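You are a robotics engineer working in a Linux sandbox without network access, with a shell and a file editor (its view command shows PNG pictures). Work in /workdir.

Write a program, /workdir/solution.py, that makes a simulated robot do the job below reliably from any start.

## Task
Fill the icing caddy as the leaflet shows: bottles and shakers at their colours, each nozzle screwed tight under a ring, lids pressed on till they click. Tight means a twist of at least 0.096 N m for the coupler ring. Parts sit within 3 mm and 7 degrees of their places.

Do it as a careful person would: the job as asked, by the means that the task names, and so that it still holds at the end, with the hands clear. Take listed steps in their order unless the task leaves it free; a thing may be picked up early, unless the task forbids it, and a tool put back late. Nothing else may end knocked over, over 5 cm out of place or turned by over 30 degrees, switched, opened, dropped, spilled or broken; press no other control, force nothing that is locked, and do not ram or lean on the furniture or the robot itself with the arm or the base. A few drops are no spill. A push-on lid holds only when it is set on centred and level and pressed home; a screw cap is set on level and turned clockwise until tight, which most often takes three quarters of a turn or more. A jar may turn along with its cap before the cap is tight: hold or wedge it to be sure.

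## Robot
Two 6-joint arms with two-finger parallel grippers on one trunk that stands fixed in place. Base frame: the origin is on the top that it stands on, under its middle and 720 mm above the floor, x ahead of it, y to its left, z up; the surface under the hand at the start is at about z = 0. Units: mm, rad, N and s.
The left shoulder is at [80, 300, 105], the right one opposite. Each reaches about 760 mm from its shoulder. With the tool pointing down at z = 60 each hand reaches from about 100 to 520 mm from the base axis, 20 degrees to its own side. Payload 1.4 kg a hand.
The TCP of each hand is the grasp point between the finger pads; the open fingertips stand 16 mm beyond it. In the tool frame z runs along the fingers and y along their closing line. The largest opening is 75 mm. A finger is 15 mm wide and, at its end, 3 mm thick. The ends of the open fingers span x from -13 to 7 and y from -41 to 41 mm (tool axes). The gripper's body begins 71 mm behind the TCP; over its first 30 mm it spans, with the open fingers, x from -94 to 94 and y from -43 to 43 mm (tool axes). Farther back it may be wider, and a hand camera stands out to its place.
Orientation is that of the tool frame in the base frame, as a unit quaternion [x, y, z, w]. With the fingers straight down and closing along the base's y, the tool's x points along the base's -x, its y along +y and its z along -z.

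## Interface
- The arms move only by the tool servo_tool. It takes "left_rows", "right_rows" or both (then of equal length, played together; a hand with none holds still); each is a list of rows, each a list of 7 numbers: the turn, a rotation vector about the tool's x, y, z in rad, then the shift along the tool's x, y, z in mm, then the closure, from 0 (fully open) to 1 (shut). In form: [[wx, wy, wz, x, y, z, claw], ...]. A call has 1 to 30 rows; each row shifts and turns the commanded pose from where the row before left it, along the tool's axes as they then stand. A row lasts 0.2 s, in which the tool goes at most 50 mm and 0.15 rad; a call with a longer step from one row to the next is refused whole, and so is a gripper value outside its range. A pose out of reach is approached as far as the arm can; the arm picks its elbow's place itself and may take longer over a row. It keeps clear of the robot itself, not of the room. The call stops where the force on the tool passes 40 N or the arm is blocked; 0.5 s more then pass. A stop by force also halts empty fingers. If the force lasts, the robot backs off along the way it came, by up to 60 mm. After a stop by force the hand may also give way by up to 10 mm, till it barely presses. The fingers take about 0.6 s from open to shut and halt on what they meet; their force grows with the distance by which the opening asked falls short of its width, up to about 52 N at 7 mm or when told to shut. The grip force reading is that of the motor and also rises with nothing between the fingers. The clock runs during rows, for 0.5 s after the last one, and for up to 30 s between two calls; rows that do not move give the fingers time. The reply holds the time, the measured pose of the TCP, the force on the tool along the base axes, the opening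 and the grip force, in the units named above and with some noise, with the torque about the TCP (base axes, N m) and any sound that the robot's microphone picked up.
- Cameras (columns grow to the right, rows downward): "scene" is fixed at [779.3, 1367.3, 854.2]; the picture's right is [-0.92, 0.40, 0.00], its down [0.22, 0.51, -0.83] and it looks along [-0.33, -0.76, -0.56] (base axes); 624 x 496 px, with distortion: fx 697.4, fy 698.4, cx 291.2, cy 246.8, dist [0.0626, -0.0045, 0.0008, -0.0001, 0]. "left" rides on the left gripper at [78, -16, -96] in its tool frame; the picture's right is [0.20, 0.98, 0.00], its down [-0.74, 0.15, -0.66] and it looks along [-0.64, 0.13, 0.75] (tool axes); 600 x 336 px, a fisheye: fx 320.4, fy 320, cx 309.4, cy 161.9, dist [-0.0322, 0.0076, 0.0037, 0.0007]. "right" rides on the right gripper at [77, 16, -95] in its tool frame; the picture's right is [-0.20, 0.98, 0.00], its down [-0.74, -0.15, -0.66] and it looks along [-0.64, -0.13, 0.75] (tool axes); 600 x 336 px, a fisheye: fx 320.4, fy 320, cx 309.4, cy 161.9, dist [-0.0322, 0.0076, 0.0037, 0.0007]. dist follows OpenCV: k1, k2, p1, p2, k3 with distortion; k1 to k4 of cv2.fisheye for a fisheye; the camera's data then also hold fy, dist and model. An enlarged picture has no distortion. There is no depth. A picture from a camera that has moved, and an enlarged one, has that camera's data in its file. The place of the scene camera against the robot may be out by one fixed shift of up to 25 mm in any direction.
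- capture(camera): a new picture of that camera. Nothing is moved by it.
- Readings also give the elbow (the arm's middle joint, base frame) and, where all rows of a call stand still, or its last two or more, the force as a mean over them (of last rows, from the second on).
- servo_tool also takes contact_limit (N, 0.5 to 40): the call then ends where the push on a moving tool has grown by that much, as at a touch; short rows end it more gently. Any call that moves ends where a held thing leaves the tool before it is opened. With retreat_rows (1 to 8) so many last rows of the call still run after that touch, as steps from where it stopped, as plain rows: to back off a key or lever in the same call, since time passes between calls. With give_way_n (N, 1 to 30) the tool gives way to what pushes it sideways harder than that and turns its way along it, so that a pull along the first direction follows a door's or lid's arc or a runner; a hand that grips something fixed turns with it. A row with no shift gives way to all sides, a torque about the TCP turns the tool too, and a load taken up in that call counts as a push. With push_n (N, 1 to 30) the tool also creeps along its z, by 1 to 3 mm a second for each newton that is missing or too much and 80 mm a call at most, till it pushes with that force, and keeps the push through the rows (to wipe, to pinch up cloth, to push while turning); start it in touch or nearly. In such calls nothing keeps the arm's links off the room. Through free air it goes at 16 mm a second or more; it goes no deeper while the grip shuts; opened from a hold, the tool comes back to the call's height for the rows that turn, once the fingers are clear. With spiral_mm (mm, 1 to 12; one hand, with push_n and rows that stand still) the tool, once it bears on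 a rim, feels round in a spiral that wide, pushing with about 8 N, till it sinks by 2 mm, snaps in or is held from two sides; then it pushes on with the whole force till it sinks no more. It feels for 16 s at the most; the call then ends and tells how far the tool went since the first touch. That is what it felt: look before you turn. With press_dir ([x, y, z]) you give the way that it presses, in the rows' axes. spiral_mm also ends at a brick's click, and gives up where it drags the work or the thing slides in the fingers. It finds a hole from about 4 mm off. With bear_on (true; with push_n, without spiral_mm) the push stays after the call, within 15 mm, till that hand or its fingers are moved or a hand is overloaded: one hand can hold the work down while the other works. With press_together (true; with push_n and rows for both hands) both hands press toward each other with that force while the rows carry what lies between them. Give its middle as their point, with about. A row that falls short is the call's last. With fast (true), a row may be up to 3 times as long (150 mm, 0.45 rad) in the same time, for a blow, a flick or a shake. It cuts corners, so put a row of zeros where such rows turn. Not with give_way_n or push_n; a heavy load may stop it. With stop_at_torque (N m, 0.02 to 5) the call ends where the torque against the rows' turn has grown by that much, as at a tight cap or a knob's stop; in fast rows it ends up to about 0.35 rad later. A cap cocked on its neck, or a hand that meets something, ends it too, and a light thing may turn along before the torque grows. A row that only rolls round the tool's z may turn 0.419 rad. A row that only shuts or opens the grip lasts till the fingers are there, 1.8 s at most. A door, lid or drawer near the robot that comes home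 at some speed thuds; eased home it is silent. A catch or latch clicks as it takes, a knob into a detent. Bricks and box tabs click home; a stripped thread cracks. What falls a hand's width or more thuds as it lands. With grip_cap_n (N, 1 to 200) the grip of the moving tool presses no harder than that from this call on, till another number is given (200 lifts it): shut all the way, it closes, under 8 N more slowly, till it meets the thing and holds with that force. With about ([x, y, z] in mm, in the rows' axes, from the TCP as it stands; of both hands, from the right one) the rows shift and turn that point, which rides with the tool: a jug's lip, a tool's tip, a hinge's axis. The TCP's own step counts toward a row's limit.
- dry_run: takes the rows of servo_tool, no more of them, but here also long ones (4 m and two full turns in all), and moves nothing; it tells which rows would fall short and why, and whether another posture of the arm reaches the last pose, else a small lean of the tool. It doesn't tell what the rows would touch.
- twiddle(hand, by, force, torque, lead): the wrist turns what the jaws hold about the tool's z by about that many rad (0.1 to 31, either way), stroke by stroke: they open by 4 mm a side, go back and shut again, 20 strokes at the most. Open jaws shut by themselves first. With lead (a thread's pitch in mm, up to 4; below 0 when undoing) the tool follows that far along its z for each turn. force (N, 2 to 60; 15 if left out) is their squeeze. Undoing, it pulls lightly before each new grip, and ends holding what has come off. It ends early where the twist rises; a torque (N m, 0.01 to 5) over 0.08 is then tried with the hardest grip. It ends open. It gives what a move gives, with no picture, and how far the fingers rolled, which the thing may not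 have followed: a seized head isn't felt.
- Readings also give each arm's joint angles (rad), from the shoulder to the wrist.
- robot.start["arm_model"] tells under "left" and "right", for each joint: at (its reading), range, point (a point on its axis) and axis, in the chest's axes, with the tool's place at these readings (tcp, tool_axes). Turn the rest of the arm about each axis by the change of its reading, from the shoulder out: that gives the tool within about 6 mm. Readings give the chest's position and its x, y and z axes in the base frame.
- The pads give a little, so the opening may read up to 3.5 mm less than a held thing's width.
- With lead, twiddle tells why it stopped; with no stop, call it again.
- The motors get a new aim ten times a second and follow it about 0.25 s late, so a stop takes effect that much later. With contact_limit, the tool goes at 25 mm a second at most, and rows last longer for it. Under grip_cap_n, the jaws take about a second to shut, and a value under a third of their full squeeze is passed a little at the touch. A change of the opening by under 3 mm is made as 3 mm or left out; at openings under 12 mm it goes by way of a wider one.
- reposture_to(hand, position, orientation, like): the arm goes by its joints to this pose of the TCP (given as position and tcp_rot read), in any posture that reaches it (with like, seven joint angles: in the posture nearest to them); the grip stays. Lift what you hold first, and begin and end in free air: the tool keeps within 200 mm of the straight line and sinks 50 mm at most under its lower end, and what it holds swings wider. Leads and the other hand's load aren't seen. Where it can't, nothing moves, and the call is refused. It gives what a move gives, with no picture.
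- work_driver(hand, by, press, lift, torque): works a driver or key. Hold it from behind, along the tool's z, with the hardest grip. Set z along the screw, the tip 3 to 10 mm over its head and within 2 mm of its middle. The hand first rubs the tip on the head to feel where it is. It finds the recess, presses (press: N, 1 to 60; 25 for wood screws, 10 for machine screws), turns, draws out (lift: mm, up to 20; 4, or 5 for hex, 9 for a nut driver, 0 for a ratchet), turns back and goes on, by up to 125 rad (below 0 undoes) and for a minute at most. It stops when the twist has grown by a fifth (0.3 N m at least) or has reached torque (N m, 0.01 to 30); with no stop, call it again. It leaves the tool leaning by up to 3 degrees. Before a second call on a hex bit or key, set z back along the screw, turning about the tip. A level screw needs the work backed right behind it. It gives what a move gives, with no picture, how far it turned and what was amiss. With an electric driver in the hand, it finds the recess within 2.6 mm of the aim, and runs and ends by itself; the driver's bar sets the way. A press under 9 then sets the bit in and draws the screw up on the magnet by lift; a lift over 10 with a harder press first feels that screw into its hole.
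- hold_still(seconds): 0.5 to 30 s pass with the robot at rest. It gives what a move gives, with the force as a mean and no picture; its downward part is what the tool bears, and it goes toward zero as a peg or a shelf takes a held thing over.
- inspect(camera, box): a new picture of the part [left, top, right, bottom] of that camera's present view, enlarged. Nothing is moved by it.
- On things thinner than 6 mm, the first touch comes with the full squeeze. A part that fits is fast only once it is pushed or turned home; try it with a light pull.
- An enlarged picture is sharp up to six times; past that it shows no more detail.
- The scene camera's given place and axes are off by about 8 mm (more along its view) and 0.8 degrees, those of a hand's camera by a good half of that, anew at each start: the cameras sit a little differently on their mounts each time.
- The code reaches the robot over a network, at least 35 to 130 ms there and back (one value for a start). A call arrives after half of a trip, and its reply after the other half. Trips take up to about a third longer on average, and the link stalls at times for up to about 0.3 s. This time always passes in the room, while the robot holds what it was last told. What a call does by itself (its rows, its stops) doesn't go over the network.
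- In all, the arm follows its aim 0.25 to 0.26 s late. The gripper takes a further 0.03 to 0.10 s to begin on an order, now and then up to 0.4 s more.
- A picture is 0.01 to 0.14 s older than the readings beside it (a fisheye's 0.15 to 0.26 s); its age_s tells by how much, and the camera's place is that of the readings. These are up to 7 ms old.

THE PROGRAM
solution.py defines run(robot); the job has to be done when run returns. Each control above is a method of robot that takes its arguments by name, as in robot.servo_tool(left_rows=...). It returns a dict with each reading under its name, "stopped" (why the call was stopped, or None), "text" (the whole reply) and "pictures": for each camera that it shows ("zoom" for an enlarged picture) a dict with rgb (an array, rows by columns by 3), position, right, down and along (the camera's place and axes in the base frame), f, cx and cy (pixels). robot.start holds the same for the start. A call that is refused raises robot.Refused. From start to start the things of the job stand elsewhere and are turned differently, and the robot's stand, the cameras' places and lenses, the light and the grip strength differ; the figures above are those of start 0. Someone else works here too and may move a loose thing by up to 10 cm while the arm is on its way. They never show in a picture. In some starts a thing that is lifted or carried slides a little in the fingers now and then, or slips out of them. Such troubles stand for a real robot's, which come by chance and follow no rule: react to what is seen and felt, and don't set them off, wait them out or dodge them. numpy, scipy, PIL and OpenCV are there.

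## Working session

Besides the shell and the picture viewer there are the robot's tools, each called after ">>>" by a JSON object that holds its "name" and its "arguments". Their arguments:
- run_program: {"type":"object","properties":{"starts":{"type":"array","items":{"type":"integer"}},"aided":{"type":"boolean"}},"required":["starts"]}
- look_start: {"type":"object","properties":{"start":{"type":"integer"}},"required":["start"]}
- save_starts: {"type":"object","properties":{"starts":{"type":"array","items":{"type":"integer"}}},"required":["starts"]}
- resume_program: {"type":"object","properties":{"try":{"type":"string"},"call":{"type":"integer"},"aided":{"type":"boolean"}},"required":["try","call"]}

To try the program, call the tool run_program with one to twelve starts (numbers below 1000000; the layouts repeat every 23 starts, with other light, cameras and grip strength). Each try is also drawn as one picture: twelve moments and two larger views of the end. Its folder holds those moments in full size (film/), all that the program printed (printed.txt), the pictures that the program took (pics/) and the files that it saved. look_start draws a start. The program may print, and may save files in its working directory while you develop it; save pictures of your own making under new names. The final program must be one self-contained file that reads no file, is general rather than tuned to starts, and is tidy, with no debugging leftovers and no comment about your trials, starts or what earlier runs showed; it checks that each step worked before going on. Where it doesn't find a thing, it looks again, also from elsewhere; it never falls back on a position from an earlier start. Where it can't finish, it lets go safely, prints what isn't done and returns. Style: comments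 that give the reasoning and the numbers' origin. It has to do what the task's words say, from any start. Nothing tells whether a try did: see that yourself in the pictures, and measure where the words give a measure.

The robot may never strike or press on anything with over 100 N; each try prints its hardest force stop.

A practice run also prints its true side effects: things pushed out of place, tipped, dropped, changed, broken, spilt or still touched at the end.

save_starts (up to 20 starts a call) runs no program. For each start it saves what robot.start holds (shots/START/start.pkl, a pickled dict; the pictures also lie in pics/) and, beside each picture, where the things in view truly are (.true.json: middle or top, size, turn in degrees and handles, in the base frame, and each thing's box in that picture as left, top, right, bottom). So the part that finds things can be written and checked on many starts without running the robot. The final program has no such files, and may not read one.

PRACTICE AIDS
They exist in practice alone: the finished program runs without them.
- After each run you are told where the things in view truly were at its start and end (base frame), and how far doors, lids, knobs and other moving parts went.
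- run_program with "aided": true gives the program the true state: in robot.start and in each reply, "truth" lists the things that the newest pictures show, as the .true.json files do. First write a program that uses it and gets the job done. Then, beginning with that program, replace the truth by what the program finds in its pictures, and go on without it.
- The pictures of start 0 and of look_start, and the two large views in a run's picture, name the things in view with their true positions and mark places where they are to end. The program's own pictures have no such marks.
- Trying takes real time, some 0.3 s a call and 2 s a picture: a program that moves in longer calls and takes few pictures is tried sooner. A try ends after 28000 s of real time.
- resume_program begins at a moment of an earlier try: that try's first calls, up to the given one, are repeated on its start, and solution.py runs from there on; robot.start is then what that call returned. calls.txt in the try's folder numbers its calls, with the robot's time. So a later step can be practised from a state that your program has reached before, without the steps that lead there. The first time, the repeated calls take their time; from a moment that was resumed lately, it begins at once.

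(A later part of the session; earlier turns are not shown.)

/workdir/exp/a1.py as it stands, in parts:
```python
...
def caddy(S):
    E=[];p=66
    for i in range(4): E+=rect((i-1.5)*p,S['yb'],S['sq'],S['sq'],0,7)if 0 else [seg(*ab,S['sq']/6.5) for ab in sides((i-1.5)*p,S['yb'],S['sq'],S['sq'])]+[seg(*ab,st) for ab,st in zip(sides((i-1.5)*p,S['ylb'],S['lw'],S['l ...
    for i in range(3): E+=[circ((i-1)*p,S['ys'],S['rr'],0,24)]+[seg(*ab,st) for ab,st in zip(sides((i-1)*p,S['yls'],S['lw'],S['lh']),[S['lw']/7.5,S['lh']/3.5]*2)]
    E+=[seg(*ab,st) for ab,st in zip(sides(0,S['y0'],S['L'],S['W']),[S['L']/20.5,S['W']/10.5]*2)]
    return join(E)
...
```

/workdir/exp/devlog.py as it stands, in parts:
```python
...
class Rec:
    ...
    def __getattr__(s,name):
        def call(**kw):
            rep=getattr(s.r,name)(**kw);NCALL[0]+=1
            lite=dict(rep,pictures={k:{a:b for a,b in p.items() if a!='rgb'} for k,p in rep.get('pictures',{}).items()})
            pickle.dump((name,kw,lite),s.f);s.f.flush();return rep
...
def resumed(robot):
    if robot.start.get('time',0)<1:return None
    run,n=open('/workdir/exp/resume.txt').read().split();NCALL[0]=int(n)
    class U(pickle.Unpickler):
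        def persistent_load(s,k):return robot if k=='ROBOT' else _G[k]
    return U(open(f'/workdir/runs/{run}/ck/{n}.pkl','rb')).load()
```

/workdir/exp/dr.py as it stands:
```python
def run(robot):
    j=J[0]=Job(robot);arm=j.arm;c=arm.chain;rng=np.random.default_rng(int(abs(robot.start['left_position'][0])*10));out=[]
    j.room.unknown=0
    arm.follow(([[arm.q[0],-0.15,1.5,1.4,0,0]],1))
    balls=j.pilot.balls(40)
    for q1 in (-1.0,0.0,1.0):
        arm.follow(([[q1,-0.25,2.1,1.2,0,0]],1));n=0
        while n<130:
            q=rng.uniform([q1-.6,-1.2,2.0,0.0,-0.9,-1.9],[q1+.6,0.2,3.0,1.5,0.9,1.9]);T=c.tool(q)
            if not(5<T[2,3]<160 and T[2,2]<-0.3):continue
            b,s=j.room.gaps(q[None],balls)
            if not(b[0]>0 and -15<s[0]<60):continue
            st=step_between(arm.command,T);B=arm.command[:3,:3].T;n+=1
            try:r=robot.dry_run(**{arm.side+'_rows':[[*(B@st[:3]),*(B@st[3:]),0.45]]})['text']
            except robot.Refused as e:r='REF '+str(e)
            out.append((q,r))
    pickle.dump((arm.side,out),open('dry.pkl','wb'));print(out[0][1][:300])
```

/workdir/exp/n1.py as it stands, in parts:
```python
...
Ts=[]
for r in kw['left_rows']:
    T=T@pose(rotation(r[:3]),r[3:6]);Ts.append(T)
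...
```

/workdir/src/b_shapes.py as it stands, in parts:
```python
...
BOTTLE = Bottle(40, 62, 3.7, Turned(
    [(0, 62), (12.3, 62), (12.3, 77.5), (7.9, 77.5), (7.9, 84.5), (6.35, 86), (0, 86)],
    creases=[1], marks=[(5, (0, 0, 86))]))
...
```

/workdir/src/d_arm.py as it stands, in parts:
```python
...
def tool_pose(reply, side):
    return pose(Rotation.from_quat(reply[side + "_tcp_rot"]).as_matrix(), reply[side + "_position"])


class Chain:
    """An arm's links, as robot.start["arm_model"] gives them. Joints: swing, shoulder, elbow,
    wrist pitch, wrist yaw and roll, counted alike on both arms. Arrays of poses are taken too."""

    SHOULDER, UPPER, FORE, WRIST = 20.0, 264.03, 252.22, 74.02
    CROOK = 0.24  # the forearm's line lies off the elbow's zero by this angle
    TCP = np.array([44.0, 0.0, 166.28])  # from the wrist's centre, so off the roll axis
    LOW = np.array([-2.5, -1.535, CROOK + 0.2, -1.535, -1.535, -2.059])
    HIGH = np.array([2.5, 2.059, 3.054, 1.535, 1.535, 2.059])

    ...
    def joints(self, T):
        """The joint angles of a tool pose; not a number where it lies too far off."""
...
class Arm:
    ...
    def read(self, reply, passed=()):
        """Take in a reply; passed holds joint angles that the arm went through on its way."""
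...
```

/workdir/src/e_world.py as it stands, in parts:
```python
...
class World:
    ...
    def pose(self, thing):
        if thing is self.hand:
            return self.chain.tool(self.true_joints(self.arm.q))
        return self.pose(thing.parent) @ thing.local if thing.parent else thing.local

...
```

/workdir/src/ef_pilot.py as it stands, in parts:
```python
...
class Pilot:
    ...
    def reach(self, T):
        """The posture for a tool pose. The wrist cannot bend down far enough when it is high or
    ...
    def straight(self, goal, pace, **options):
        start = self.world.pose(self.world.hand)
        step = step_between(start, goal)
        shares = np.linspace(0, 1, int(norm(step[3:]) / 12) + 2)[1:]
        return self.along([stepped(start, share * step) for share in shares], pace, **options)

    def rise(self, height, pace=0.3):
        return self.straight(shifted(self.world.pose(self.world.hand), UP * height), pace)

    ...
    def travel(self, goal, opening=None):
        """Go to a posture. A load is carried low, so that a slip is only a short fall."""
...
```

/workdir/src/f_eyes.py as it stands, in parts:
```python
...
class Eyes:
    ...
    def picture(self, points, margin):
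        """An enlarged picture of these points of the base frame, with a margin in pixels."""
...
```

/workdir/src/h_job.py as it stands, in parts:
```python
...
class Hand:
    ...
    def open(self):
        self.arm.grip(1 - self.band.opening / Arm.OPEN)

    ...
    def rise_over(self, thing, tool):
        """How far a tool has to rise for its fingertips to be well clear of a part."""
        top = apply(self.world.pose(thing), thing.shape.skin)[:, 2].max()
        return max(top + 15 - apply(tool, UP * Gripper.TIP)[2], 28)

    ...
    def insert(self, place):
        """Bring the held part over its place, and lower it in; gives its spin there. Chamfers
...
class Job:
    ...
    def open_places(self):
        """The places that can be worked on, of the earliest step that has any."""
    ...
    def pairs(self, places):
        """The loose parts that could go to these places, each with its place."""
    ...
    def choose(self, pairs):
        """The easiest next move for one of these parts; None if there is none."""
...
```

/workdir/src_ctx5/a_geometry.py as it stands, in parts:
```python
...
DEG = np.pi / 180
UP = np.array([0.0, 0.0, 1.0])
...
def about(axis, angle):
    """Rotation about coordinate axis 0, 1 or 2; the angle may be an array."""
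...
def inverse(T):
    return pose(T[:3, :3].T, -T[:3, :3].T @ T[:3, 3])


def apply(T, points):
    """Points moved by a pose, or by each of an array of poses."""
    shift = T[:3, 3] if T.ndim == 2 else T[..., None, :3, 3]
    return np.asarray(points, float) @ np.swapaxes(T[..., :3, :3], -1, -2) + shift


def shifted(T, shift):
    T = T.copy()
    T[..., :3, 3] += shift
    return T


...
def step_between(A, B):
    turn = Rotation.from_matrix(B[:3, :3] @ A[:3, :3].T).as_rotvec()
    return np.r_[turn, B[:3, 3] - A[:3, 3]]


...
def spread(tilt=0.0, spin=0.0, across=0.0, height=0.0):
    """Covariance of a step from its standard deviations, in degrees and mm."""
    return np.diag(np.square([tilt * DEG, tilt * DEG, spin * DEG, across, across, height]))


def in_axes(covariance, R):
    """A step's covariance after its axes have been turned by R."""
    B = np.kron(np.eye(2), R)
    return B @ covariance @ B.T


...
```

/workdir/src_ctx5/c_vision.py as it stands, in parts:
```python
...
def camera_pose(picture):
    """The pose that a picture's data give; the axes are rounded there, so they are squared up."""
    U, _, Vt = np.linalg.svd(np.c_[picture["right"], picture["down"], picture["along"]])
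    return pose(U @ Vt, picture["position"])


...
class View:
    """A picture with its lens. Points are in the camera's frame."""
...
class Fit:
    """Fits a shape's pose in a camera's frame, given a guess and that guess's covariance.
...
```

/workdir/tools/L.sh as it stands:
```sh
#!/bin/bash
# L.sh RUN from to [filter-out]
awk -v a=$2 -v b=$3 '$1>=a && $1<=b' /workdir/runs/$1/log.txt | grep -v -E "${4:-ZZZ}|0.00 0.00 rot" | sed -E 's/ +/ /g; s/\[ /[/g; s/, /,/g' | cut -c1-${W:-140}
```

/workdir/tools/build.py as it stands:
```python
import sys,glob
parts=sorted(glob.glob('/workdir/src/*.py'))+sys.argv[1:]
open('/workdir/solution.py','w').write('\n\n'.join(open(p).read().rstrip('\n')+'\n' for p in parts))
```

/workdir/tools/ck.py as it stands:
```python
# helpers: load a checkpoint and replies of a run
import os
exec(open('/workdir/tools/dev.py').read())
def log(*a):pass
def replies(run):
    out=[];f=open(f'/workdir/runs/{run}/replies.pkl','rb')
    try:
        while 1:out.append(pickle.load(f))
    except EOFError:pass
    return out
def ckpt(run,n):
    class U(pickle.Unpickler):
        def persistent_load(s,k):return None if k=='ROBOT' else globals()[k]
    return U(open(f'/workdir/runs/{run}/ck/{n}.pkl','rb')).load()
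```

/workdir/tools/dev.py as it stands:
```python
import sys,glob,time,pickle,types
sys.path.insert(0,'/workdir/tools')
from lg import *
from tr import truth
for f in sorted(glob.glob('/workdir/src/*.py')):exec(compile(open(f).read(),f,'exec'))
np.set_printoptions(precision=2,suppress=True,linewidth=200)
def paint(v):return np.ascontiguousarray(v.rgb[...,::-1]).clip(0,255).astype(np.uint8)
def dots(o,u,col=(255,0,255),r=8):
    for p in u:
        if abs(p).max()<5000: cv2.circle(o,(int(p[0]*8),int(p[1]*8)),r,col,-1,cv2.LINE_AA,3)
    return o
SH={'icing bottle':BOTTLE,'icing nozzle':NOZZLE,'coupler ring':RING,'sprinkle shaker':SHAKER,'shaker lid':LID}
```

View /workdir/v/a.png

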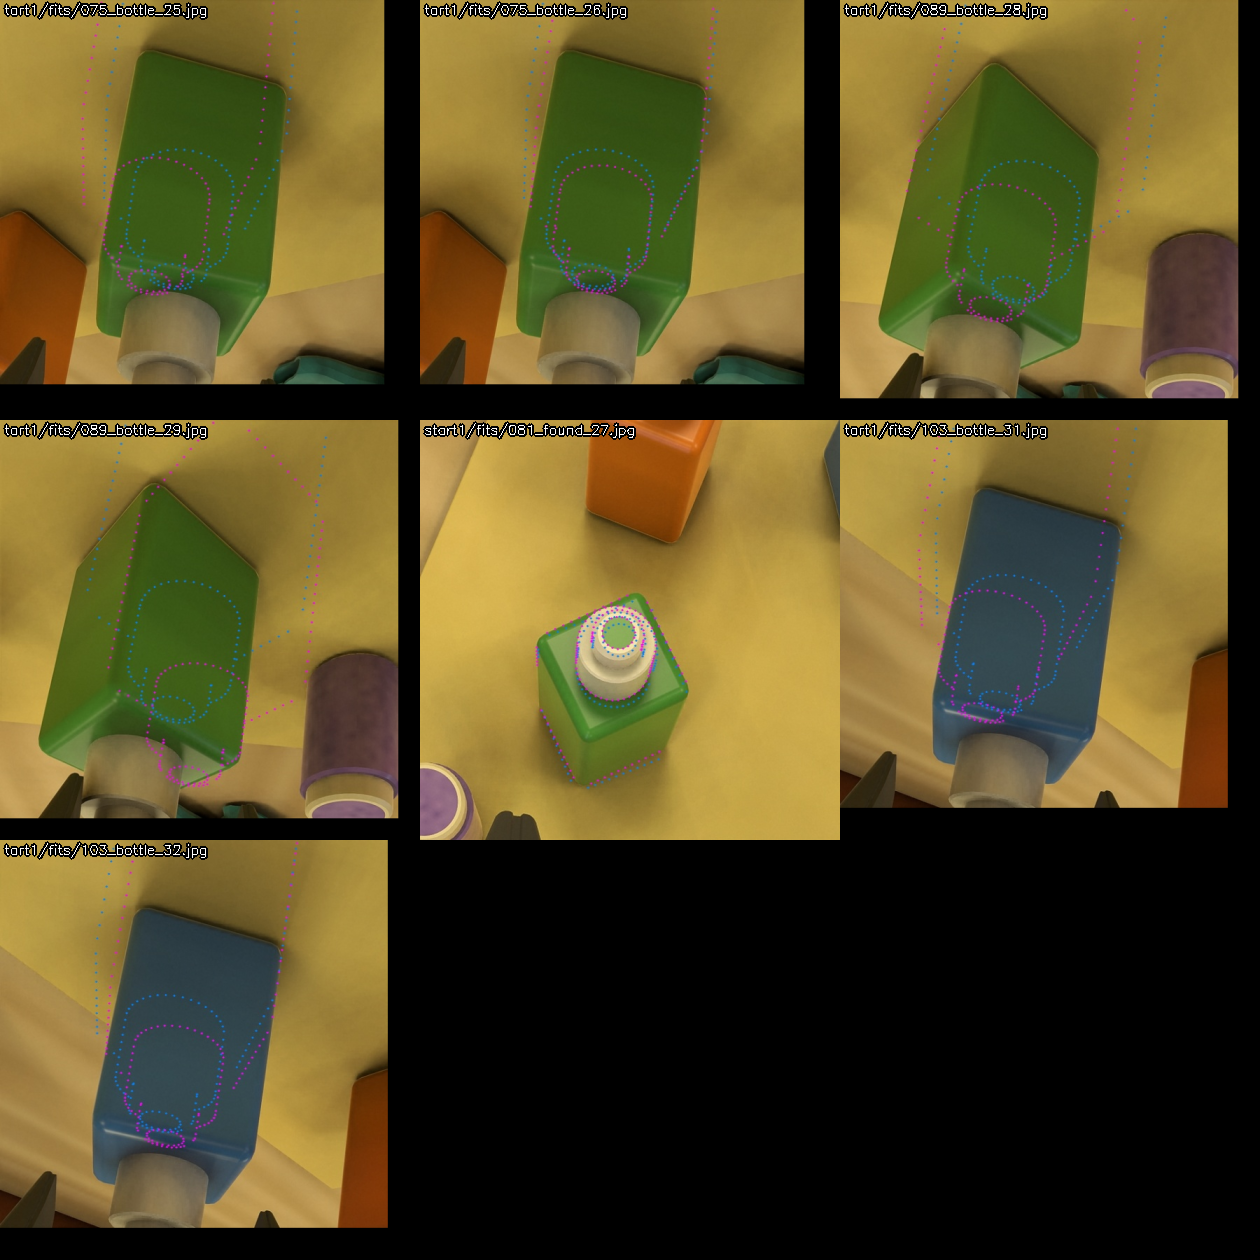

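```bash
cd /workdir && W=110 tools/L.sh 025_start1 1 47 "guess|route" | awk '!/fit (lid|ring|nozzle|shaker)/' | head -60; export OPENBLAS_NUM_THREADS=1; timeout 100 python3 - <<'E'
exec(open('/workdir/tools/ck.py').read())
import glob
np.set_printoptions(precision=2,suppress=True,linewidth=200)
for s in (1,0,3,8,2,7):
    ns=sorted(int(os.path.basename(p)[:-4]) for p in glob.glob(f'runs/025_start{s}/ck/*.pkl'))
    for n in (ns[0],ns[-1]):
        j=ckpt(f'025_start{s}',n);W=j.world;e=W.errors/DEG
        m=step_between(W.given_mount,W.camera.local)
        print(s,n,'off',e[:6],'flex',e[7:11],'tilt',e[24:],'mount',m[:3]/DEG,m[3:].round(1),'cad',W.caddy.local[:2,3].round(1))
    if s==1:print('sd',np.sqrt(np.diag(W.P))[:26]/DEG)
E
```

```text
2 fit Gripper 0.80 0.92 rot [0.2 0.2 0.2] xyz [-5.7 -4.1 -9.4]
3 move [-2. 6. 4. -1. -11. 8.] t 5.7 F [1.4,-0.2,1.9] M [0.06,0.03,0.03] open 0.0 gf 43.9 
4 caddy 0.91 1.0
5 move [0. -2. -3. 0. 5. 3.] t 8.5 F [1.6,0.4,1.4] M [-0.03,0.04,0.0] open 0.0 gf 43.2 
6 fit Caddy 0.91 0.96 rot [-0. 0. -0.] xyz [-0.7 0. 1.8]
7 move [-1. -3. 1. 1. -2. 1.] t 11.1 F [-1.8,-1.3,-0.6] M [-0.02,-0.02,-0.02] open 0.0 gf 43.5 
8 fit Board 0.74 0.36 rot [0.3 0.1 -0.2] xyz [-5.6 -3.7 3.5]
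9 found bottle [625.5 458. 49. ] 0 0.76 [51. 82. 28.]
10 found bottle [709.5 405.6 49. ] 0 0.80 [87. 47. 13.]
12 found bottle [486.6 335.1 49. ] 0 0.84 [82. 43. 38.]
13 found shaker [608.2 533. 32. ] 0 0.69 [70. 52. 49.]
15 found shaker [433.5 394.5 32. ] 0 0.84 [85. 48. 20.]
23 move [-3. -11. 2. 6. -4. -9.] t 19.0 F [-0.7,-0.3,1.0] M [-0.03,0.05,0.01] open 0.0 gf 43.9 
24 fit bottle 0.77 0.12 rot [0.1 0.4 0.1] xyz [5.3 -0.8 0.8]
24 fit bottle 0.86 0.21 rot [0.4 -0.1 -0.3] xyz [0.2 -2.8 -3.1]
25 found bottle [669. 314. 49.] 0 0.78 [50. 60. 62.]
26 move [5. 7. -6. -4. 4. -4.] t 23.6 F [1.4,-0.6,2.0] M [0.05,-0.06,0.02] open 0.0 gf 43.8 
27 fit Caddy 0.91 0.37 rot [0.1 -0. 0.1] xyz [0. -2.3 -0.4]
27 fit Board 0.79 0.27 rot [-0.2 -0.2 0.2] xyz [2.3 -0.3 -2. ]
28 found lid [300.4 -43.5 12.5] 0 0.87 [39. 75. 53.]
29 found lid [250.1 1.4 12.5] 0 0.94 [38. 76. 53.]
30 found ring [163.9 191. 9.2] 12 0.74 [66. 60. 44.]
31 found lid [200.8 -48.7 12.5] 0 0.89 [41. 74. 52.]
33 found ring [199.6 50.5 13.4] 0 0.76 [67. 60. 43.]
34 found ring [112.6 78. 13.5] 0 0.71 [67. 60. 44.]
35 found ring [149.8 0.2 13.5] 0 0.79 [66. 60. 44.]
36 found nozzle [212.1 221.3 19.4] 0 0.70 [74. 62. 26.]
37 found nozzle [212. 164.3 22. ] 0 0.71 [75. 61. 25.]
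41 move [0. -5. 5. -5. -1. -2.] t 32.7 F [0.4,0.4,0.9] M [-0.01,0.04,-0.05] open 0.0 gf 42.8 
42 fit Caddy 0.85 0.54 rot [-0.2 -0.1 -0.1] xyz [-1.7 -0.5 1.9]
42 fit Board 0.98 0.17 rot [0. 0. 0.1] xyz [-0.4 1.6 -0.6]
42 fit bottle 0.68 1.00 rot [-0.1 -0. 0.2] xyz [-0.9 0.6 1.7]
43 found nozzle [392.4 313.1 22. ] 0 0.81 [75. 61. 25.]
45 found nozzle [257.9 353.5 16. ] 0 0.72 [75. 58. 30.]
47 move [-0. 0. 12. -4. -3. -1.] t 37.5 F [-2.4,0.5,-1.7] M [0.03,-0.08,-0.03] open 0.0 gf 44.3 
1 53 off [ 0.28 -0.53  0.15  3.22  0.02  0.48] flex [0.02 0.09 0.23 1.7 ] tilt [-0.07  0.01] mount [ 0.22 -0.22 -0.05] [-7.6  7.8  4.7] cad [361.9 142.1]
1 134 off [ 0.32 -0.42  0.6   3.28  0.26  0.53] flex [ 0.07 -0.01  0.22  1.77] tilt [ 0.04 -0.44] mount [ 0.26 -0.37 -0.04] [-7.4  7.8  4.9] cad [360.7 141.7]
sd [0.34 0.4  0.66 0.25 0.17 0.25 0.   0.02 0.12 0.32 0.66 0.   0.04 0.04 0.04 0.06 0.06 0.08 0.12 0.13 0.13 0.19 0.16 0.24 0.14 0.23]
0 190 off [ 0.44  0.71 -0.69  0.44  2.43  1.4 ] flex [0.03 0.14 0.23 1.93] tilt [ 0.24 -1.11] mount [ 0.05 -0.36  0.22] [-0.6 -1.  -5.2] cad [371.9 137.5]
0 984 off [ 0.4   0.9  -0.58  0.42  2.36  1.28] flex [0.03 0.11 0.36 1.49] tilt [ 0.23 -1.25] mount [ 0.12 -0.5   0.38] [-0.3 -0.7 -4.9] cad [372.  137.9]
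3 60 off [-0.36 -0.14 -0.59  1.31 -2.09 -1.48] flex [0.05 0.09 0.24 1.78] tilt [ 0.09 -0.19] mount [-0.26  0.08 -0.22] [ 1.2 -0.9 -4.8] cad [370.2 143. ]
3 853 off [-0.46 -0.01 -0.98  1.27 -2.42 -1.61] flex [0.05 0.19 0.34 1.25] tilt [-0.07 -0.48] mount [-0.21 -0.03 -0.19] [ 1.5 -0.9 -4.5] cad [370.1 144. ]
8 93 off [-0.01 -0.43 -0.11  1.68 -1.85  0.44] flex [0.04 0.08 0.27 2.  ] tilt [-0.16 -0.28] mount [ 0.07  0.   -0.35] [ 0.4 -2.8 -4.7] cad [367.3 216.8]
8 790 off [-0.01 -0.11 -0.2   1.78 -1.56  0.42] flex [0.04 0.04 0.32 1.91] tilt [-0.13 -0.28] mount [ 0.24 -0.38 -0.26] [ 1.  -2.6 -4. ] cad [369.2 216.7]
2 239 off [ 0.03  0.48 -0.21  0.52 -0.6   1.21] flex [0.03 0.08 0.58 1.73] tilt [ 0.18 -1.09] mount [ 0.03 -0.06 -0.02] [-7.   1.6  5.3] cad [ 313.3 -484.2]
2 898 off [ 0.11  0.38 -0.29  0.35 -0.53  1.05] flex [0.04 0.14 0.61 1.11] tilt [ 0.11 -1.08] mount [ 0.13 -0.08  0.16] [-7.1  2.   5.3] cad [ 314.7 -484.1]
7 86 off [ 0.25  0.3  -1.29 -1.24  0.78  0.05] flex [0.09 0.17 0.14 1.58] tilt [ 0.1  -1.02] mount [ 0.36 -0.08 -0.21] [ 5.6  3.1 -3.4] cad [ 323.5 -485.9]
7 574 off [ 0.35  0.61 -0.82 -1.52  0.94 -0.01] flex [0.06 0.11 0.2  1.33] tilt [ 0.   -1.34] mount [ 0.5  -0.31 -0.05] [ 5.8  3.6 -3.1] cad [ 324.6 -487.7]
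```

```bash
cd /workdir && export OPENBLAS_NUM_THREADS=1; timeout 100 python3 - <<'E'
exec(open('/workdir/tools/ck.py').read())
np.set_printoptions(precision=3,suppress=True,linewidth=200)
for s in (0,1):
    R=replies(f'025_start{s}');S=R[0];m=S['arm_model']['left']
    print(s,S['chest position'],S['left_position'],S['left_joint angles'],Chain('left').joints(tool_pose(S,'left')))
    print({k:v for k,v in m.items() if k!='joints'});print([j['point'] for j in m['joints']] if 'joints' in m else m.keys())
    p=S['pictures']['left'];print({k:v for k,v in p.items() if k!='rgb'})
R=replies('025_start1');c=Chain('left');j=ckpt('025_start1',73);W=j.world
for n in (54,55,57,58,60,74,75,79,80,88,89):
    name,kw,r=R[n]
    if name=='inspect':
        p=r['pictures']['zoom'];print(n,kw['box'],c.joints(camera_pose(p)@inverse(W.given_mount)),p['f'],p['cx'],p['cy'],p.get('age_s'))
    else:print(n,name,c.joints(tool_pose(r,'left')),r['left_joint angles'],r['left_position'])
E
```

```text
0 [0.1, -0.2, 105.1] [398.2, 293.6, 113.2] [0.01, 0.438, 0.0, 1.337, 1.374, 1.559, 0.016] [-0.011  0.438  1.337  1.375  0.012 -0.017]
{'at': [0.01047, 0.4386, 0.0, 1.3371, 1.37427, 1.55858, 0.01623], 'range': [[-2.58309, 3.01942], [-1.53589, 2.05949], [0.0, 0.0], [0.03491, 3.05433], [-1.53589, 1.53589], [0.03491, 3.10669], [-2.05949, 2.05949]], 'point': [[60.0, 300.0, -40.9], [80.0, 299.8, 0.0], [80.0, 299.8, 0.0], [192.1, 298.6, 239.1], [444.2, 295.9, 248.0], [483.0, 295.5, 173.6], [443.2, 295.5, 138.7]], 'axis': [[0.0, 0.0, -1.0], [0.0106, 0.9999, 0.0], [0.0, 0.0, 0.0], [0.0106, 0.9999, 0.0], [0.0106, 0.9999, 0.0], [0.9999, -0.0106, -0.0083], [0.0084, 0.0121, 0.9999]], 'slides': [False, False, False, False, False, False, False], 'tcp': [398.1, 293.7, 8.1], 'tool_axes': [[-1.0, -0.0057, 0.0085],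 [-0.0058, 0.9999, -0.0121], [-0.0084, -0.0121, -0.9999]]}
dict_keys(['at', 'range', 'point', 'axis', 'slides', 'tcp', 'tool_axes'])
{'position': array([320.6, 278.1, 209.2]), 'right': array([-0.21 ,  0.978, -0.011]), 'down': array([0.743, 0.167, 0.649]), 'along': array([ 0.636,  0.128, -0.761]), 'f': 320.4, 'cx': 309.4, 'cy': 161.9, 'fy': 320.0, 'dist': array([-0.032,  0.008,  0.004,  0.001]), 'model': 'fisheye', 'age_s': 0.198}
1 [0.2, 0.1, 105.1] [399.1, 292.7, 112.1] [0.01, 0.44, 0.0, 1.339, 1.368, 1.553, 0.017] [-0.01   0.44   1.338  1.369  0.018 -0.018]
{'at': [0.01082, 0.43982, 0.0, 1.33867, 1.36904, 1.55404, 0.01763], 'range': [[-2.58309, 3.01942], [-1.53589, 2.05949], [0.0, 0.0], [0.03491, 3.05433], [-1.53589, 1.53589], [0.03491, 3.10669], [-2.05949, 2.05949]], 'point': [[60.0, 300.0, -40.9], [80.0, 299.8, 0.0], [80.0, 299.8, 0.0], [192.4, 298.5, 238.9], [444.5, 295.8, 247.1], [483.5, 295.4, 172.9], [443.8, 295.3, 137.8]], 'axis': [[0.0, 0.0, -1.0], [0.0108, 0.9999, 0.0], [0.0, 0.0, 0.0], [0.0108, 0.9999, 0.0], [0.0108, 0.9999, 0.0], [0.9999, -0.0108, -0.0059], [0.0061, 0.0167, 0.9998]], 'slides': [False, False, False, False, False, False, False], 'tcp': [399.0, 292.8, 7.1], 'tool_axes': [[-1.0, -0.0068, 0.0062], [-0.0069, 0.9998, -0.0166], [-0.0061, -0.0167, -0.9998]]}
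dict_keys(['at', 'range', 'point', 'axis', 'slides', 'tcp', 'tool_axes'])
{'position': array([321.4, 277.4, 208.3]), 'right': array([-0.209,  0.978, -0.014]), 'down': array([0.742, 0.168, 0.649]), 'along': array([ 0.637,  0.125, -0.76 ]), 'f': 320.4, 'cx': 309.4, 'cy': 161.9, 'fy': 320.0, 'dist': array([-0.032,  0.008,  0.004,  0.001]), 'model': 'fisheye', 'age_s': 0.174}
54 servo_tool [ 0.106  0.706  0.851  1.416 -0.071 -0.553] [-0.106, 0.705, 0.0, 0.853, 1.414, 1.641, 0.55] [497.9, 335.3, 124.8]
55 [225, 0, 380, 86] [ 0.107  0.703  0.858  1.412 -0.07  -0.548] 1094.5 327.9 747.5 0.183
57 servo_tool [ 0.108  0.699  1.146  1.144 -0.069 -0.545] [-0.108, 0.7, 0.0, 1.145, 1.143, 1.639, 0.545] [500.2, 336.3, 54.1]
58 [173, 13, 425, 265] [ 0.108  0.698  1.147  1.141 -0.069 -0.545] 655.8 327.9 360.9 0.173
60 [176, 3, 420, 247] [ 0.113  0.668  1.167  1.134 -0.063 -0.54 ] 670.8 331.6 399.4 0.167
74 servo_tool [0.291 0.957 0.492 0.968 0.131 0.181] [-0.291, 0.956, 0.0, 0.492, 0.969, 1.438, -0.182] [637.1, 458.2, 138.0]
75 [216, 0, 420, 40] [0.292 0.945 0.509 0.963 0.135 0.182] 815.4 272.3 704.0 0.17
79 servo_tool [ 0.69   0.673  0.713  1.267  0.66  -2.   ] [-0.689, 0.67, 0.0, 0.717, 1.264, 0.909, 2.0] [542.5, 525.0, 264.6]
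80 [169, 0, 459, 136] [ 0.692  0.664  0.729  1.259  0.663 -1.998] 547.5 288.4 490.8 0.17
88 servo_tool [ 0.234  0.962  0.477  0.998 -0.191 -0.302] [-0.234, 0.96, 0.0, 0.482, 0.995, 1.761, 0.3] [634.2, 456.2, 137.7]
89 [214, 0, 421, 40] [ 0.234  0.943  0.511  0.981 -0.19  -0.297] 802.8 274.2 697.9 0.18
```

```bash
cd /workdir && export OPENBLAS_NUM_THREADS=1; cat >> tools/ck.py <<'E'
def pictures(run):
    """call number -> picture dict with rgb"""
    import glob
    R=replies(run);files=sorted(glob.glob(f'/workdir/runs/{run}/pics/*_zoom.png'),key=lambda p:int(os.path.basename(p).split('_')[0]))
    calls=[i for i,r in enumerate(R) if i and r[0]=='inspect'];F=dict(zip(calls,files))
    return R,lambda n:dict(R[n][2]['pictures']['zoom'],rgb=cv2.imread(F[n])[...,::-1].copy())
E
timeout 200 python3 - <<'E'
exec(open('/workdir/tools/ck.py').read())
np.set_printoptions(precision=1,suppress=True,linewidth=200)
R,pic=pictures('025_start1');j=ckpt('025_start1',73);W=j.world
def B(x,y,a):return pose(about(2,a*DEG),[x,y,6])
for n,T in ((9,B(636,453,-87)),(12,B(496,334,37)),(25,B(681,315,-100)),(55,B(496,334,37)),(58,B(496,334,37)),(60,B(496,334,37)),(75,B(636,453,-87)),(81,B(636,453,-87)),(89,B(636,453,-87)),(103,B(681,315,-100))):
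    p=pic(n);W.arm.q=W.arm.chain.joints(camera_pose(p)@inverse(W.given_mount));C=W.pose(W.camera);v=View(p,0.6)
    f=Fit(v,BOTTLE,inverse(C)@T,in_axes(spread(1,2,8,5),C[:3,:3].T),None,6)
    E=C@f.pose;Eg=camera_pose(p)@f.pose
    print(n,'%.2f'%f.score,'model err',apply(E,UP*43)-apply(T,UP*43),step_between(T,E)[:3]/DEG,'raw err',apply(Eg,UP*43)-apply(T,UP*43),W.arm.q.round(2).tolist())
E
```

```text
9 0.81 model err [-11.2   7.9  -1.1] [ 0.2 -0.1  0.4] raw err [16.8 11.  26. ] [0.49, 0.21, 1.26, 1.14, 0.43, -1.68]
12 0.86 model err [-12.7   5.3  -1. ] [ 0.5 -0.1  0.6] raw err [15.   9.2 16.6] [0.49, 0.21, 1.26, 1.14, 0.43, -1.68]
25 0.78 model err [-13.1   0.7  -1.9] [0.1 0.2 0.3] raw err [ 3.6 -7.1 20.9] [0.24, 0.68, 1.16, 0.4, 0.3, -1.47]
55 0.79 model err [-12.    2.9   0. ] [ 0.5 -0.1  0.1] raw err [ 4.4 -8.6  4.3] [0.11, 0.7, 0.86, 1.41, -0.07, -0.55]
58 0.74 model err [-11.9   2.3   2.1] [ 0.3 -0.3  0.3] raw err [ 1.  -9.8  6. ] [0.11, 0.7, 1.15, 1.14, -0.07, -0.54]
60 0.78 model err [-13.9   3.9  -0.9] [0.1 0.2 0.3] raw err [-0.4 -8.   3.2] [0.11, 0.67, 1.17, 1.13, -0.06, -0.54]
75 0.12 model err [23.8 17.5  5.3] [-0.3 -0.4 -0.9] raw err [33.7 11.  15.4] [0.29, 0.94, 0.51, 0.96, 0.13, 0.18]
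81 0.79 model err [-13.2   6.1  -2.8] [0.5 0.4 0.2] raw err [10.8 17.4 18.3] [0.69, 0.67, 0.73, 1.26, 0.66, -2.01]
89 0.11 model err [-3.7 18.5  2. ] [-0.5 -0.3  0.3] raw err [11.8  8.4 11.1] [0.23, 0.94, 0.51, 0.98, -0.19, -0.3]
103 0.11 model err [8.1 2.8 0.7] [ 0.7  0.2 -0.7] raw err [16.  -6.2 10.3] [0.05, 0.97, 0.52, 0.84, 0.15, 0.16]
```

```bash
cd /workdir && export OPENBLAS_NUM_THREADS=1; timeout 400 python3 - <<'E'
exec(open('/workdir/tools/ck.py').read())
np.set_printoptions(precision=1,suppress=True,linewidth=200)
R,pic=pictures('025_start1');j=ckpt('025_start1',73);W=j.world
def B(x,y,a):return pose(about(2,a*DEG),[x,y,6])
for n,T in ((75,B(636,453,-87)),(89,B(636,453,-87)),(103,B(681,315,-100))):
    p=pic(n);W.arm.q=W.arm.chain.joints(camera_pose(p)@inverse(W.given_mount));C=W.pose(W.camera);v=View(p,0.6)
    print(p['rgb'].shape,R[n][2]['text'][:200])
    f=max((Fit(v,BOTTLE,inverse(C)@shifted(T,[dx,0,dz]),in_axes(spread(3,2,6,6),C[:3,:3].T),None,3) for dx in (-10,10,30,50) for dz in (-20,0,20)),key=lambda f:f.merit)
    E=C@f.pose;Eg=camera_pose(p)@f.pose
    print(n,'%.2f'%f.score,'model err',apply(E,UP*43)-apply(T,UP*43),step_between(T,E)[:3]/DEG,'raw err',apply(Eg,UP*43)-apply(T,UP*43),step_between(T,Eg)[:3]/DEG)
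    W.hand.shape.opening=R[n-1][2]['left_opening'];g=Fit(View(p),W.hand.shape,inverse(W.camera.local),spread(1,1,3,3));print('  fingers',g.score,g.shown,step_between(g.guess,g.pose))
E
```

```text
(600, 600, 3) 2.54 times; it has an f, cx and cy of its own
75 0.78 model err [ 1.4  9.5 30.2] [ 1.3 -3.9  0.1] raw err [ 9.8  2.6 38.8] [ 2.3 -7.3  0.3]
  fingers 0.0 0.0 [0. 0. 0. 0. 0. 0.]
(600, 600, 3) 2.51 times; it has an f, cx and cy of its own
89 0.76 model err [ 4.7  7.  32.7] [ 1.5 -4.3 -0.4] raw err [18.4 -3.6 42.1] [ 2.3 -7.8 -0.1]
  fingers 0.8225505247536429 0.12745098039215685 [-0.  -0.   0.  -0.  -0.3 -0.2]
(600, 600, 3) 2.38 times; it has an f, cx and cy of its own
103 0.79 model err [ 5.9  2.6 32.6] [ 1.  -4.   0.3] raw err [11.8 -6.5 42. ] [ 1.1 -7.6  0.5]
  fingers 0.9236516127446076 0.16666666666666666 [-0.   0.  -0.  -0.1 -0.1 -0. ]
```

```bash
cd /workdir && export OPENBLAS_NUM_THREADS=1; timeout 400 python3 - <<'E'
exec(open('/workdir/tools/ck.py').read())
import re
for run in ['025_start%d'%s for s in (0,1,2,3,7,8)]+['022_start%d'%s for s in (0,3,8)]:
    R=replies(run);side='right' if run[-1] in '27' else 'left';c=Chain(side);L={}
    for l in open(f'runs/{run}/log.txt'):
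        if ' fit ' in l and '0.00 0.00' not in l:L.setdefault(int(l.split()[0]),[]).append(re.sub(' +',' ',l.strip()))
    k=0
    for n in range(2,len(R)):
        if R[n][0]=='inspect' and R[n-1][0]=='servo_tool':
            q=c.joints(tool_pose(R[n-1][2],side))
            if q[2]<0.62 and n in L and k<4:k+=1;print(run[2:],q.round(2).tolist(),L[n][0])
E
```

```text
5_start0 [0.37, 0.93, 0.56, 1.1, 0.46, -1.87] 152 fit Board 0.89 0.19 rot [ 0.2 -0.7 0. ] xyz [-1.2 0.4 -0. ]
5_start0 [0.08, 1.01, 0.41, 1.53, -0.28, 1.98] 192 fit bottle 0.82 0.87 rot [-0.3 -0.9 -0.1] xyz [-4.6 -0.4 6.2]
5_start0 [0.09, 1.03, 0.5, 1.49, -0.26, 1.98] 202 fit bottle 0.81 0.98 rot [-0. 0.2 -0.2] xyz [-0. 0.7 -0.1]
5_start0 [0.32, 0.99, 0.48, 0.9, -0.23, -0.21] 216 fit bottle 0.75 0.86 rot [-0.1 0.2 -0.7] xyz [-2.5 2.2 -1.3]
5_start1 [0.29, 0.96, 0.49, 0.97, 0.13, 0.18] 75 fit bottle 0.07 0.86 rot [-0.1 -0.5 0.1] xyz [-5.6 0.8 2.1]
5_start1 [0.23, 0.96, 0.48, 1.0, -0.19, -0.3] 89 fit bottle 0.07 0.89 rot [-0.4 -0.5 -0.3] xyz [-6. 4. 3.1]
5_start1 [0.05, 0.98, 0.5, 0.85, 0.15, 0.15] 103 fit bottle 0.07 0.86 rot [-0.2 -1. 0.3] xyz [-4.3 1.9 3.6]
5_start1 [-0.03, 0.97, 0.54, 0.86, -0.25, -0.3] 117 fit bottle 0.08 0.86 rot [-0.2 -0.3 -0.3] xyz [-2.5 2.2 -0.9]
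5_start2 [-1.15, 1.01, 0.54, 1.42, 0.05, 0.14] 582 fit ring 0.66 1.00 rot [ 0.3 -0.3 0.2] xyz [-1.5 -1.6 0.3]
5_start2 [-1.14, 1.03, 0.55, 1.52, -0.09, 1.71] 854 fit lid 0.88 1.00 rot [ 0.2 -0.1 0.3] xyz [-0. 1. 0.4]
5_start3 [0.21, 0.94, 0.44, 1.33, -0.02, -0.11] 62 fit bottle 0.84 0.99 rot [ 0.4 -0.5 0.3] xyz [ 1. -0.3 -0.5]
5_start3 [0.06, 1.03, 0.47, 0.9, -0.58, -0.63] 159 fit bottle 0.17 0.92 rot [-1.1 2. -0.7] xyz [-4.5 5.3 4.5]
5_start3 [0.06, 1.09, 0.57, 0.82, -0.59, -0.66] 162 fit bottle 0.71 0.83 rot [-0.1 -0.5 0.6] xyz [ 3.4 -4.7 -2. ]
5_start3 [0.06, 1.08, 0.47, 0.9, -0.59, -0.66] 165 fit bottle 0.71 0.95 rot [-0.5 -1.3 0.4] xyz [-0.3 1.3 2.9]
5_start7 [-1.09, 1.03, 0.52, 1.52, -0.08, -0.84] 418 fit ring 0.64 0.77 rot [ 0.1 3.7 -3.3] xyz [-0.5 -0.4 1.5]
5_start7 [-1.09, 1.01, 0.61, 1.45, -0.09, -0.82] 424 fit ring 0.55 0.88 rot [-0.1 -0. -0. ] xyz [-0.4 -1.1 -0.9]
5_start8 [0.33, 0.94, 0.51, 1.13, 0.06, 0.04] 95 fit bottle 0.76 1.00 rot [ 0.1 -0. 0.5] xyz [-0.8 5.3 -1.4]
5_start8 [0.32, 0.97, 0.57, 1.08, 0.06, 0.05] 98 fit bottle 0.61 0.97 rot [0.4 0.3 0. ] xyz [ 1.1 -2.1 0.4]
5_start8 [0.32, 0.98, 0.54, 1.09, 0.05, 0.04] 100 fit bottle 0.64 0.99 rot [-0.2 0.3 -0.2] xyz [2. 1.4 2. ]
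5_start8 [0.32, 0.99, 0.51, 1.14, 0.06, 0.05] 103 fit bottle 0.64 0.88 rot [-0.5 0.8 -0.1] xyz [0.2 1.9 1. ]
2_start0 [0.08, 0.98, 0.48, 1.49, -0.26, 1.97] 65 fit bottle 0.83 1.00 rot [0.7 0.7 0.3] xyz [ 1.3 0.7 -3.5]
2_start0 [0.09, 1.07, 0.45, 1.52, -0.26, 1.98] 76 fit bottle 0.81 0.98 rot [ 0.3 0.1 -0.1] xyz [ 0.3 -0.5 -0.7]
2_start0 [0.32, 0.99, 0.5, 0.89, -0.22, -0.21] 94 fit bottle 0.75 0.86 rot [ 0.2 0.1 -0.4] xyz [ 1.3 0.5 -3.2]
2_start0 [0.13, 0.94, 0.49, 1.18, -0.05, -0.06] 193 fit bottle 0.76 0.94 rot [ 0.3 -0.8 0.3] xyz [-2.1 -1.3 -3.3]
2_start3 [0.21, 0.92, 0.48, 1.34, -0.01, -0.12] 53 fit bottle 0.85 1.00 rot [-0.3 -0.5 0.4] xyz [1.2 5.4 0.7]
2_start3 [0.19, 0.98, 0.51, 0.88, 0.06, 0.06] 91 fit bottle 0.76 0.96 rot [ 0.1 -0. 0. ] xyz [ 0.9 -1.5 -0.2]
2_start3 [0.19, 1.06, 0.52, 0.55, -0.06, -0.04] 174 fit bottle 0.67 0.89 rot [-0.1 -0.3 0.1] xyz [-0. -0.5 -1.9]
2_start3 [0.56, 0.96, 0.6, 1.47, -0.08, 1.89] 861 fit shaker 0.79 1.00 rot [ 0.1 -0.9 0.7] xyz [-2.3 -0. 1.8]
2_start8 [0.32, 0.98, 0.45, 1.16, 0.05, 0.06] 86 fit bottle 0.14 1.00 rot [-1.4 1.2 -0.6] xyz [-1. 7.3 6.1]
2_start8 [0.33, 0.96, 0.56, 1.07, 0.04, 0.04] 89 fit bottle 0.70 1.00 rot [ 0.7 -0.2 0.1] xyz [ 0.5 -4.4 -2.5]
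2_start8 [0.33, 0.98, 0.56, 1.09, 0.06, 0.05] 91 fit bottle 0.65 0.97 rot [-0.3 0. -0.1] xyz [-0.1 2.3 1.6]
2_start8 [0.33, 0.99, 0.48, 1.17, 0.06, 0.05] 94 fit bottle 0.59 0.87 rot [0. 0.1 0.1] xyz [ 0.5 0.8 -0.3]
```

```bash
cd /workdir && cat > exp/e1.py <<'E'
def run(robot):
    robot=Rec(robot);j=J[0]=resumed(robot);W=j.world
    band,tool,halt,part,place=j.choose(j.pairs(j.open_places()));rise=j.hand.rise_over(part,tool)
    def probe(tag):
        T=W.pose(part);p=j.eyes.picture(apply(T,BOTTLE.skin),45);C=W.pose(W.camera);v=View(p,0.5)
        f=max((Fit(v,BOTTLE,inverse(C)@shifted(T,[dz/2,0,dz]),in_axes(spread(2,2,4,4),C[:3,:3].T),None,2) for dz in (0,15,30)),key=lambda f:f.merit)
        E=C@f.pose;print(tag,'%.2f'%f.score,apply(E,UP*43)-apply(T,UP*43),step_between(T,E)[:3]/DEG,j.arm.q.round(2).tolist(),j.arm.reply['left_wrist_force'],j.arm.reply['left_elbow'],p['age_s'])
    j.pilot.travel(j.pilot.reach(shifted(tool,UP*rise)),band.opening)
    probe('a');probe('b');robot.capture(camera='scene');j.arm.read(robot.hold_still(seconds=2));probe('c')
    j.pilot.rise(15);probe('up15');j.pilot.rise(-15);probe('back')
    h=W.pose(W.hand);j.pilot.straight(shifted(h,[-25,-7,10]),0.3);probe('in25');j.pilot.straight(shifted(h,[-50,-14,10]),0.3);probe('in50');j.pilot.straight(h,0.3);probe('back')
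E
python3 tools/build.py exp/devlog.py exp/e1.py; echo "025_start1 73" > exp/resume.txt; python3 - <<'E'
import pickle,sys
sys.path.insert(0,'/workdir/tools')
exec(open('/workdir/tools/ck.py').read())
R=replies('025_start1');np.set_printoptions(precision=3,suppress=True,linewidth=200);print(np.array(R[74][1]['left_rows']));print(R[74][2]['text'][:600])
E
```

```text
[[ -0.005  -0.042  -0.068  -5.378  16.771  -9.239   0.307]
 [ -0.049  -0.092  -0.092 -14.536  39.289  -0.638   0.307]
 [ -0.036  -0.051  -0.102  -1.873  38.211   8.06    0.307]
 [ -0.041  -0.06   -0.095  -5.654  39.159   4.778   0.307]
 [ -0.042  -0.059  -0.09   -5.748  39.445   4.643   0.307]
 [ -0.044  -0.06   -0.088  -4.21   39.334   1.222   0.307]
 [ -0.052  -0.079  -0.086   3.079  33.659 -30.307   0.307]
 [ -0.017  -0.005  -0.042   5.481  18.848  14.545   0.307]
 [ -0.017  -0.005  -0.042   4.754  18.813  14.842   0.307]
 [ -0.032  -0.066  -0.039 -19.504  27.494  11.392   0.307]
 [ -0.008   0.015  -0.026   2.738  12.303  11.579   0.307]
 [ -0.004  -0.006  -0.007  -1.249   4.73    4.417   0.307]]
time: 75.9
left_position: [637.1, 458.2, 138.0]
left_tcp_rot: [-0.028, 0.933, 0.023, 0.358]
left_wrist_force: [-4.0, -1.4, -0.3]
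left_moment: [0.04, 0.01, 0.02]
left_opening: 51.8
left_grip_force: 0.1
left_joint angles: [-0.291, 0.956, 0.0, 0.492, 0.969, 1.438, -0.182]
left_elbow: [286.1, 368.0, 257.1]
right_position: [388.4, -220.1, 120.9]
right_tcp_rot: [-0.003, 1.0, 0.004, -0.011]
right_wrist_force: [-0.7, 0.0, -0.3]
right_moment: [0.03, -0.02, -0.02]
right_opening: 74.9
right_grip_force: 0.1
right_joint angles: [0.208, 0.447, 0.0, 1.297, 1.417, 1.559, 0.201]
right_elbow: [191.1, -272.1, 34
```

>>> {"name": "resume_program", "arguments": {"try": "025_start1", "call": 73}}

```text
start 1: the program ran to its end; ended at 88 s after 16 calls; force stops 0; side effects: none; picture: runs/026_start1/film.png
truly, at the start (base frame, mm): sprinkle shaker middle [620.0, 528.0, 32.0], turned -82.0 degrees; icing bottle middle [496.0, 334.0, 49.0], turned 37.0 degrees; icing nozzle middle [406.0, 314.0, 22.0], turned 42.0 degrees; icing bottle middle [681.0, 315.0, 49.0], turned -100.0 degrees; icing nozzle middle [271.0, 354.0, 16.0], turned -169.0 degrees; icing bottle middle [636.0, 453.0, 49.0], turned -87.0 degrees; icing nozzle middle [223.0, 222.0, 22.0], turned -70.0 degrees; icing bottle middle [718.0, 400.0, 49.0], turned -135.0 degrees; icing nozzle middle [223.0, 166.0, 22.0], turned -135.0 degrees; sprinkle shaker middle [507.0, 577.0, 16.0], turned 43.0 degrees; sprinkle shaker middle [444.0, 395.0, 32.0], turned 51.0 degrees; coupler ring middle [209.0, 53.0, 14.0], turned -135.0 degrees; coupler ring middle [159.0, 4.0, 14.0], turned -135.0 degrees; coupler ring middle [174.0, 193.0, 11.0], turned -53.0 degrees; coupler ring middle [122.0, 81.0, 14.0], turned 40.0 degrees; shaker lid middle [258.0, 4.0, 13.0], turned -135.0 degrees
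truly, at the end (base frame, mm): sprinkle shaker middle [620.0, 528.0, 32.0], turned -82.0 degrees; icing bottle middle [466.0, 186.0, 55.0], turned -45.0 degrees; icing nozzle middle [406.0, 314.0, 22.0], turned 42.0 degrees; icing bottle middle [681.0, 315.0, 49.0], turned -100.0 degrees; icing nozzle middle [271.0, 354.0, 16.0], turned -169.0 degrees; icing bottle middle [636.0, 453.0, 49.0], turned -87.0 degrees; icing nozzle middle [223.0, 222.0, 22.0], turned -70.0 degrees; icing bottle middle [718.0, 400.0, 49.0], turned -135.0 degrees; icing nozzle middle [223.0, 166.0, 22.0], turned -135.0 degrees; sprinkle shaker middle [507.0, 577.0, 16.0], turned 43.0 degrees; sprinkle shaker middle [444.0, 395.0, 32.0], turned 51.0 degrees; coupler ring middle [209.0, 53.0, 14.0], turned -135.0 degrees; coupler ring middle [174.0, 193.0, 11.0], turned -53.0 degrees; shaker lid middle [258.0, 4.0, 13.0], turned -135.0 degrees; shaker lid middle [308.0, -42.0, 13.0], turned 178.0 degrees; flags drawer middle [437.0, -484.0, 42.0], slid to 0.0 (shut 0.0, open 220.0)
truly, parts that move: flags drawer slides from 0 (shut) to 220 (open) mm: 0 at the start, 0 to 0 on the way, 0 at the end
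a 0.74 [12.6  4.  27.3] [ 1.5 -3.1 -0.8] [0.29, 0.94, 0.51, 0.96, 0.13, 0.18] [-3.3, -1.4, -1.0] [285.0, 368.1, 257.9] 0.17
b 0.69 [11.3  3.7 25.4] [ 1.3 -1.3 -0.8] [0.29, 0.95, 0.52, 0.97, 0.13, 0.18] [-3.3, -1.4, -1.0] [285.0, 368.1, 257.9] 0.167
c 0.73 [4.5 2.2 3.8] [ 0.4  1.5 -0.6] [0.29, 0.95, 0.51, 0.97, 0.13, 0.18] [-3.5, -1.2, -0.6] [287.1, 368.0, 256.1] 0.19
up15 0.75 [3.5 2.3 4.5] [ 0.4 -0.1 -0.9] [0.29, 0.92, 0.53, 0.97, 0.14, 0.18] [3.1, 0.8, 1.9] [280.9, 365.9, 264.1] 0.195
back 0.72 [0.9 2.  4. ] [ 0.6 -0.2 -0.7] [0.29, 0.86, 0.7, 0.85, 0.13, 0.18] [4.3, 1.4, 1.8] [272.1, 363.1, 276.0] 0.177
in25 0.72 [-1.6  0.9  3.2] [ 0.   1.1 -0.3] [0.29, 0.71, 0.92, 0.79, 0.14, 0.18] [4.5, 1.1, 1.1] [244.9, 356.0, 304.1] 0.171
in50 0.70 [-2.2  1.7  2.5] [0.6 1.4 0.5] [0.3, 0.57, 1.15, 0.7, 0.14, 0.18] [3.1, 0.4, 0.6] [216.0, 348.1, 326.9] 0.166
back 0.73 [-1. -0.  0.] [ 0.4  0.3 -0.7] [0.29, 0.84, 0.74, 0.83, 0.13, 0.17] [-4.2, -0.8, -2.5] [267.0, 360.9, 281.9] 0.171
```

```bash
cd /workdir && python3 - <<'E'
s=open('exp/e1.py').read();i=s.index("    probe('a')")
open('exp/e1.py','w').write(s[:i]+'''    probe('a');probe('a2');time.sleep(1);probe('sleep1');time.sleep(2);probe('sleep2')
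    for k in range(3):j.arm.read(robot.hold_still(seconds=0.5));probe('hold')
''')
E
python3 tools/build.py exp/devlog.py exp/e1.py
```

```text
(no output)
```

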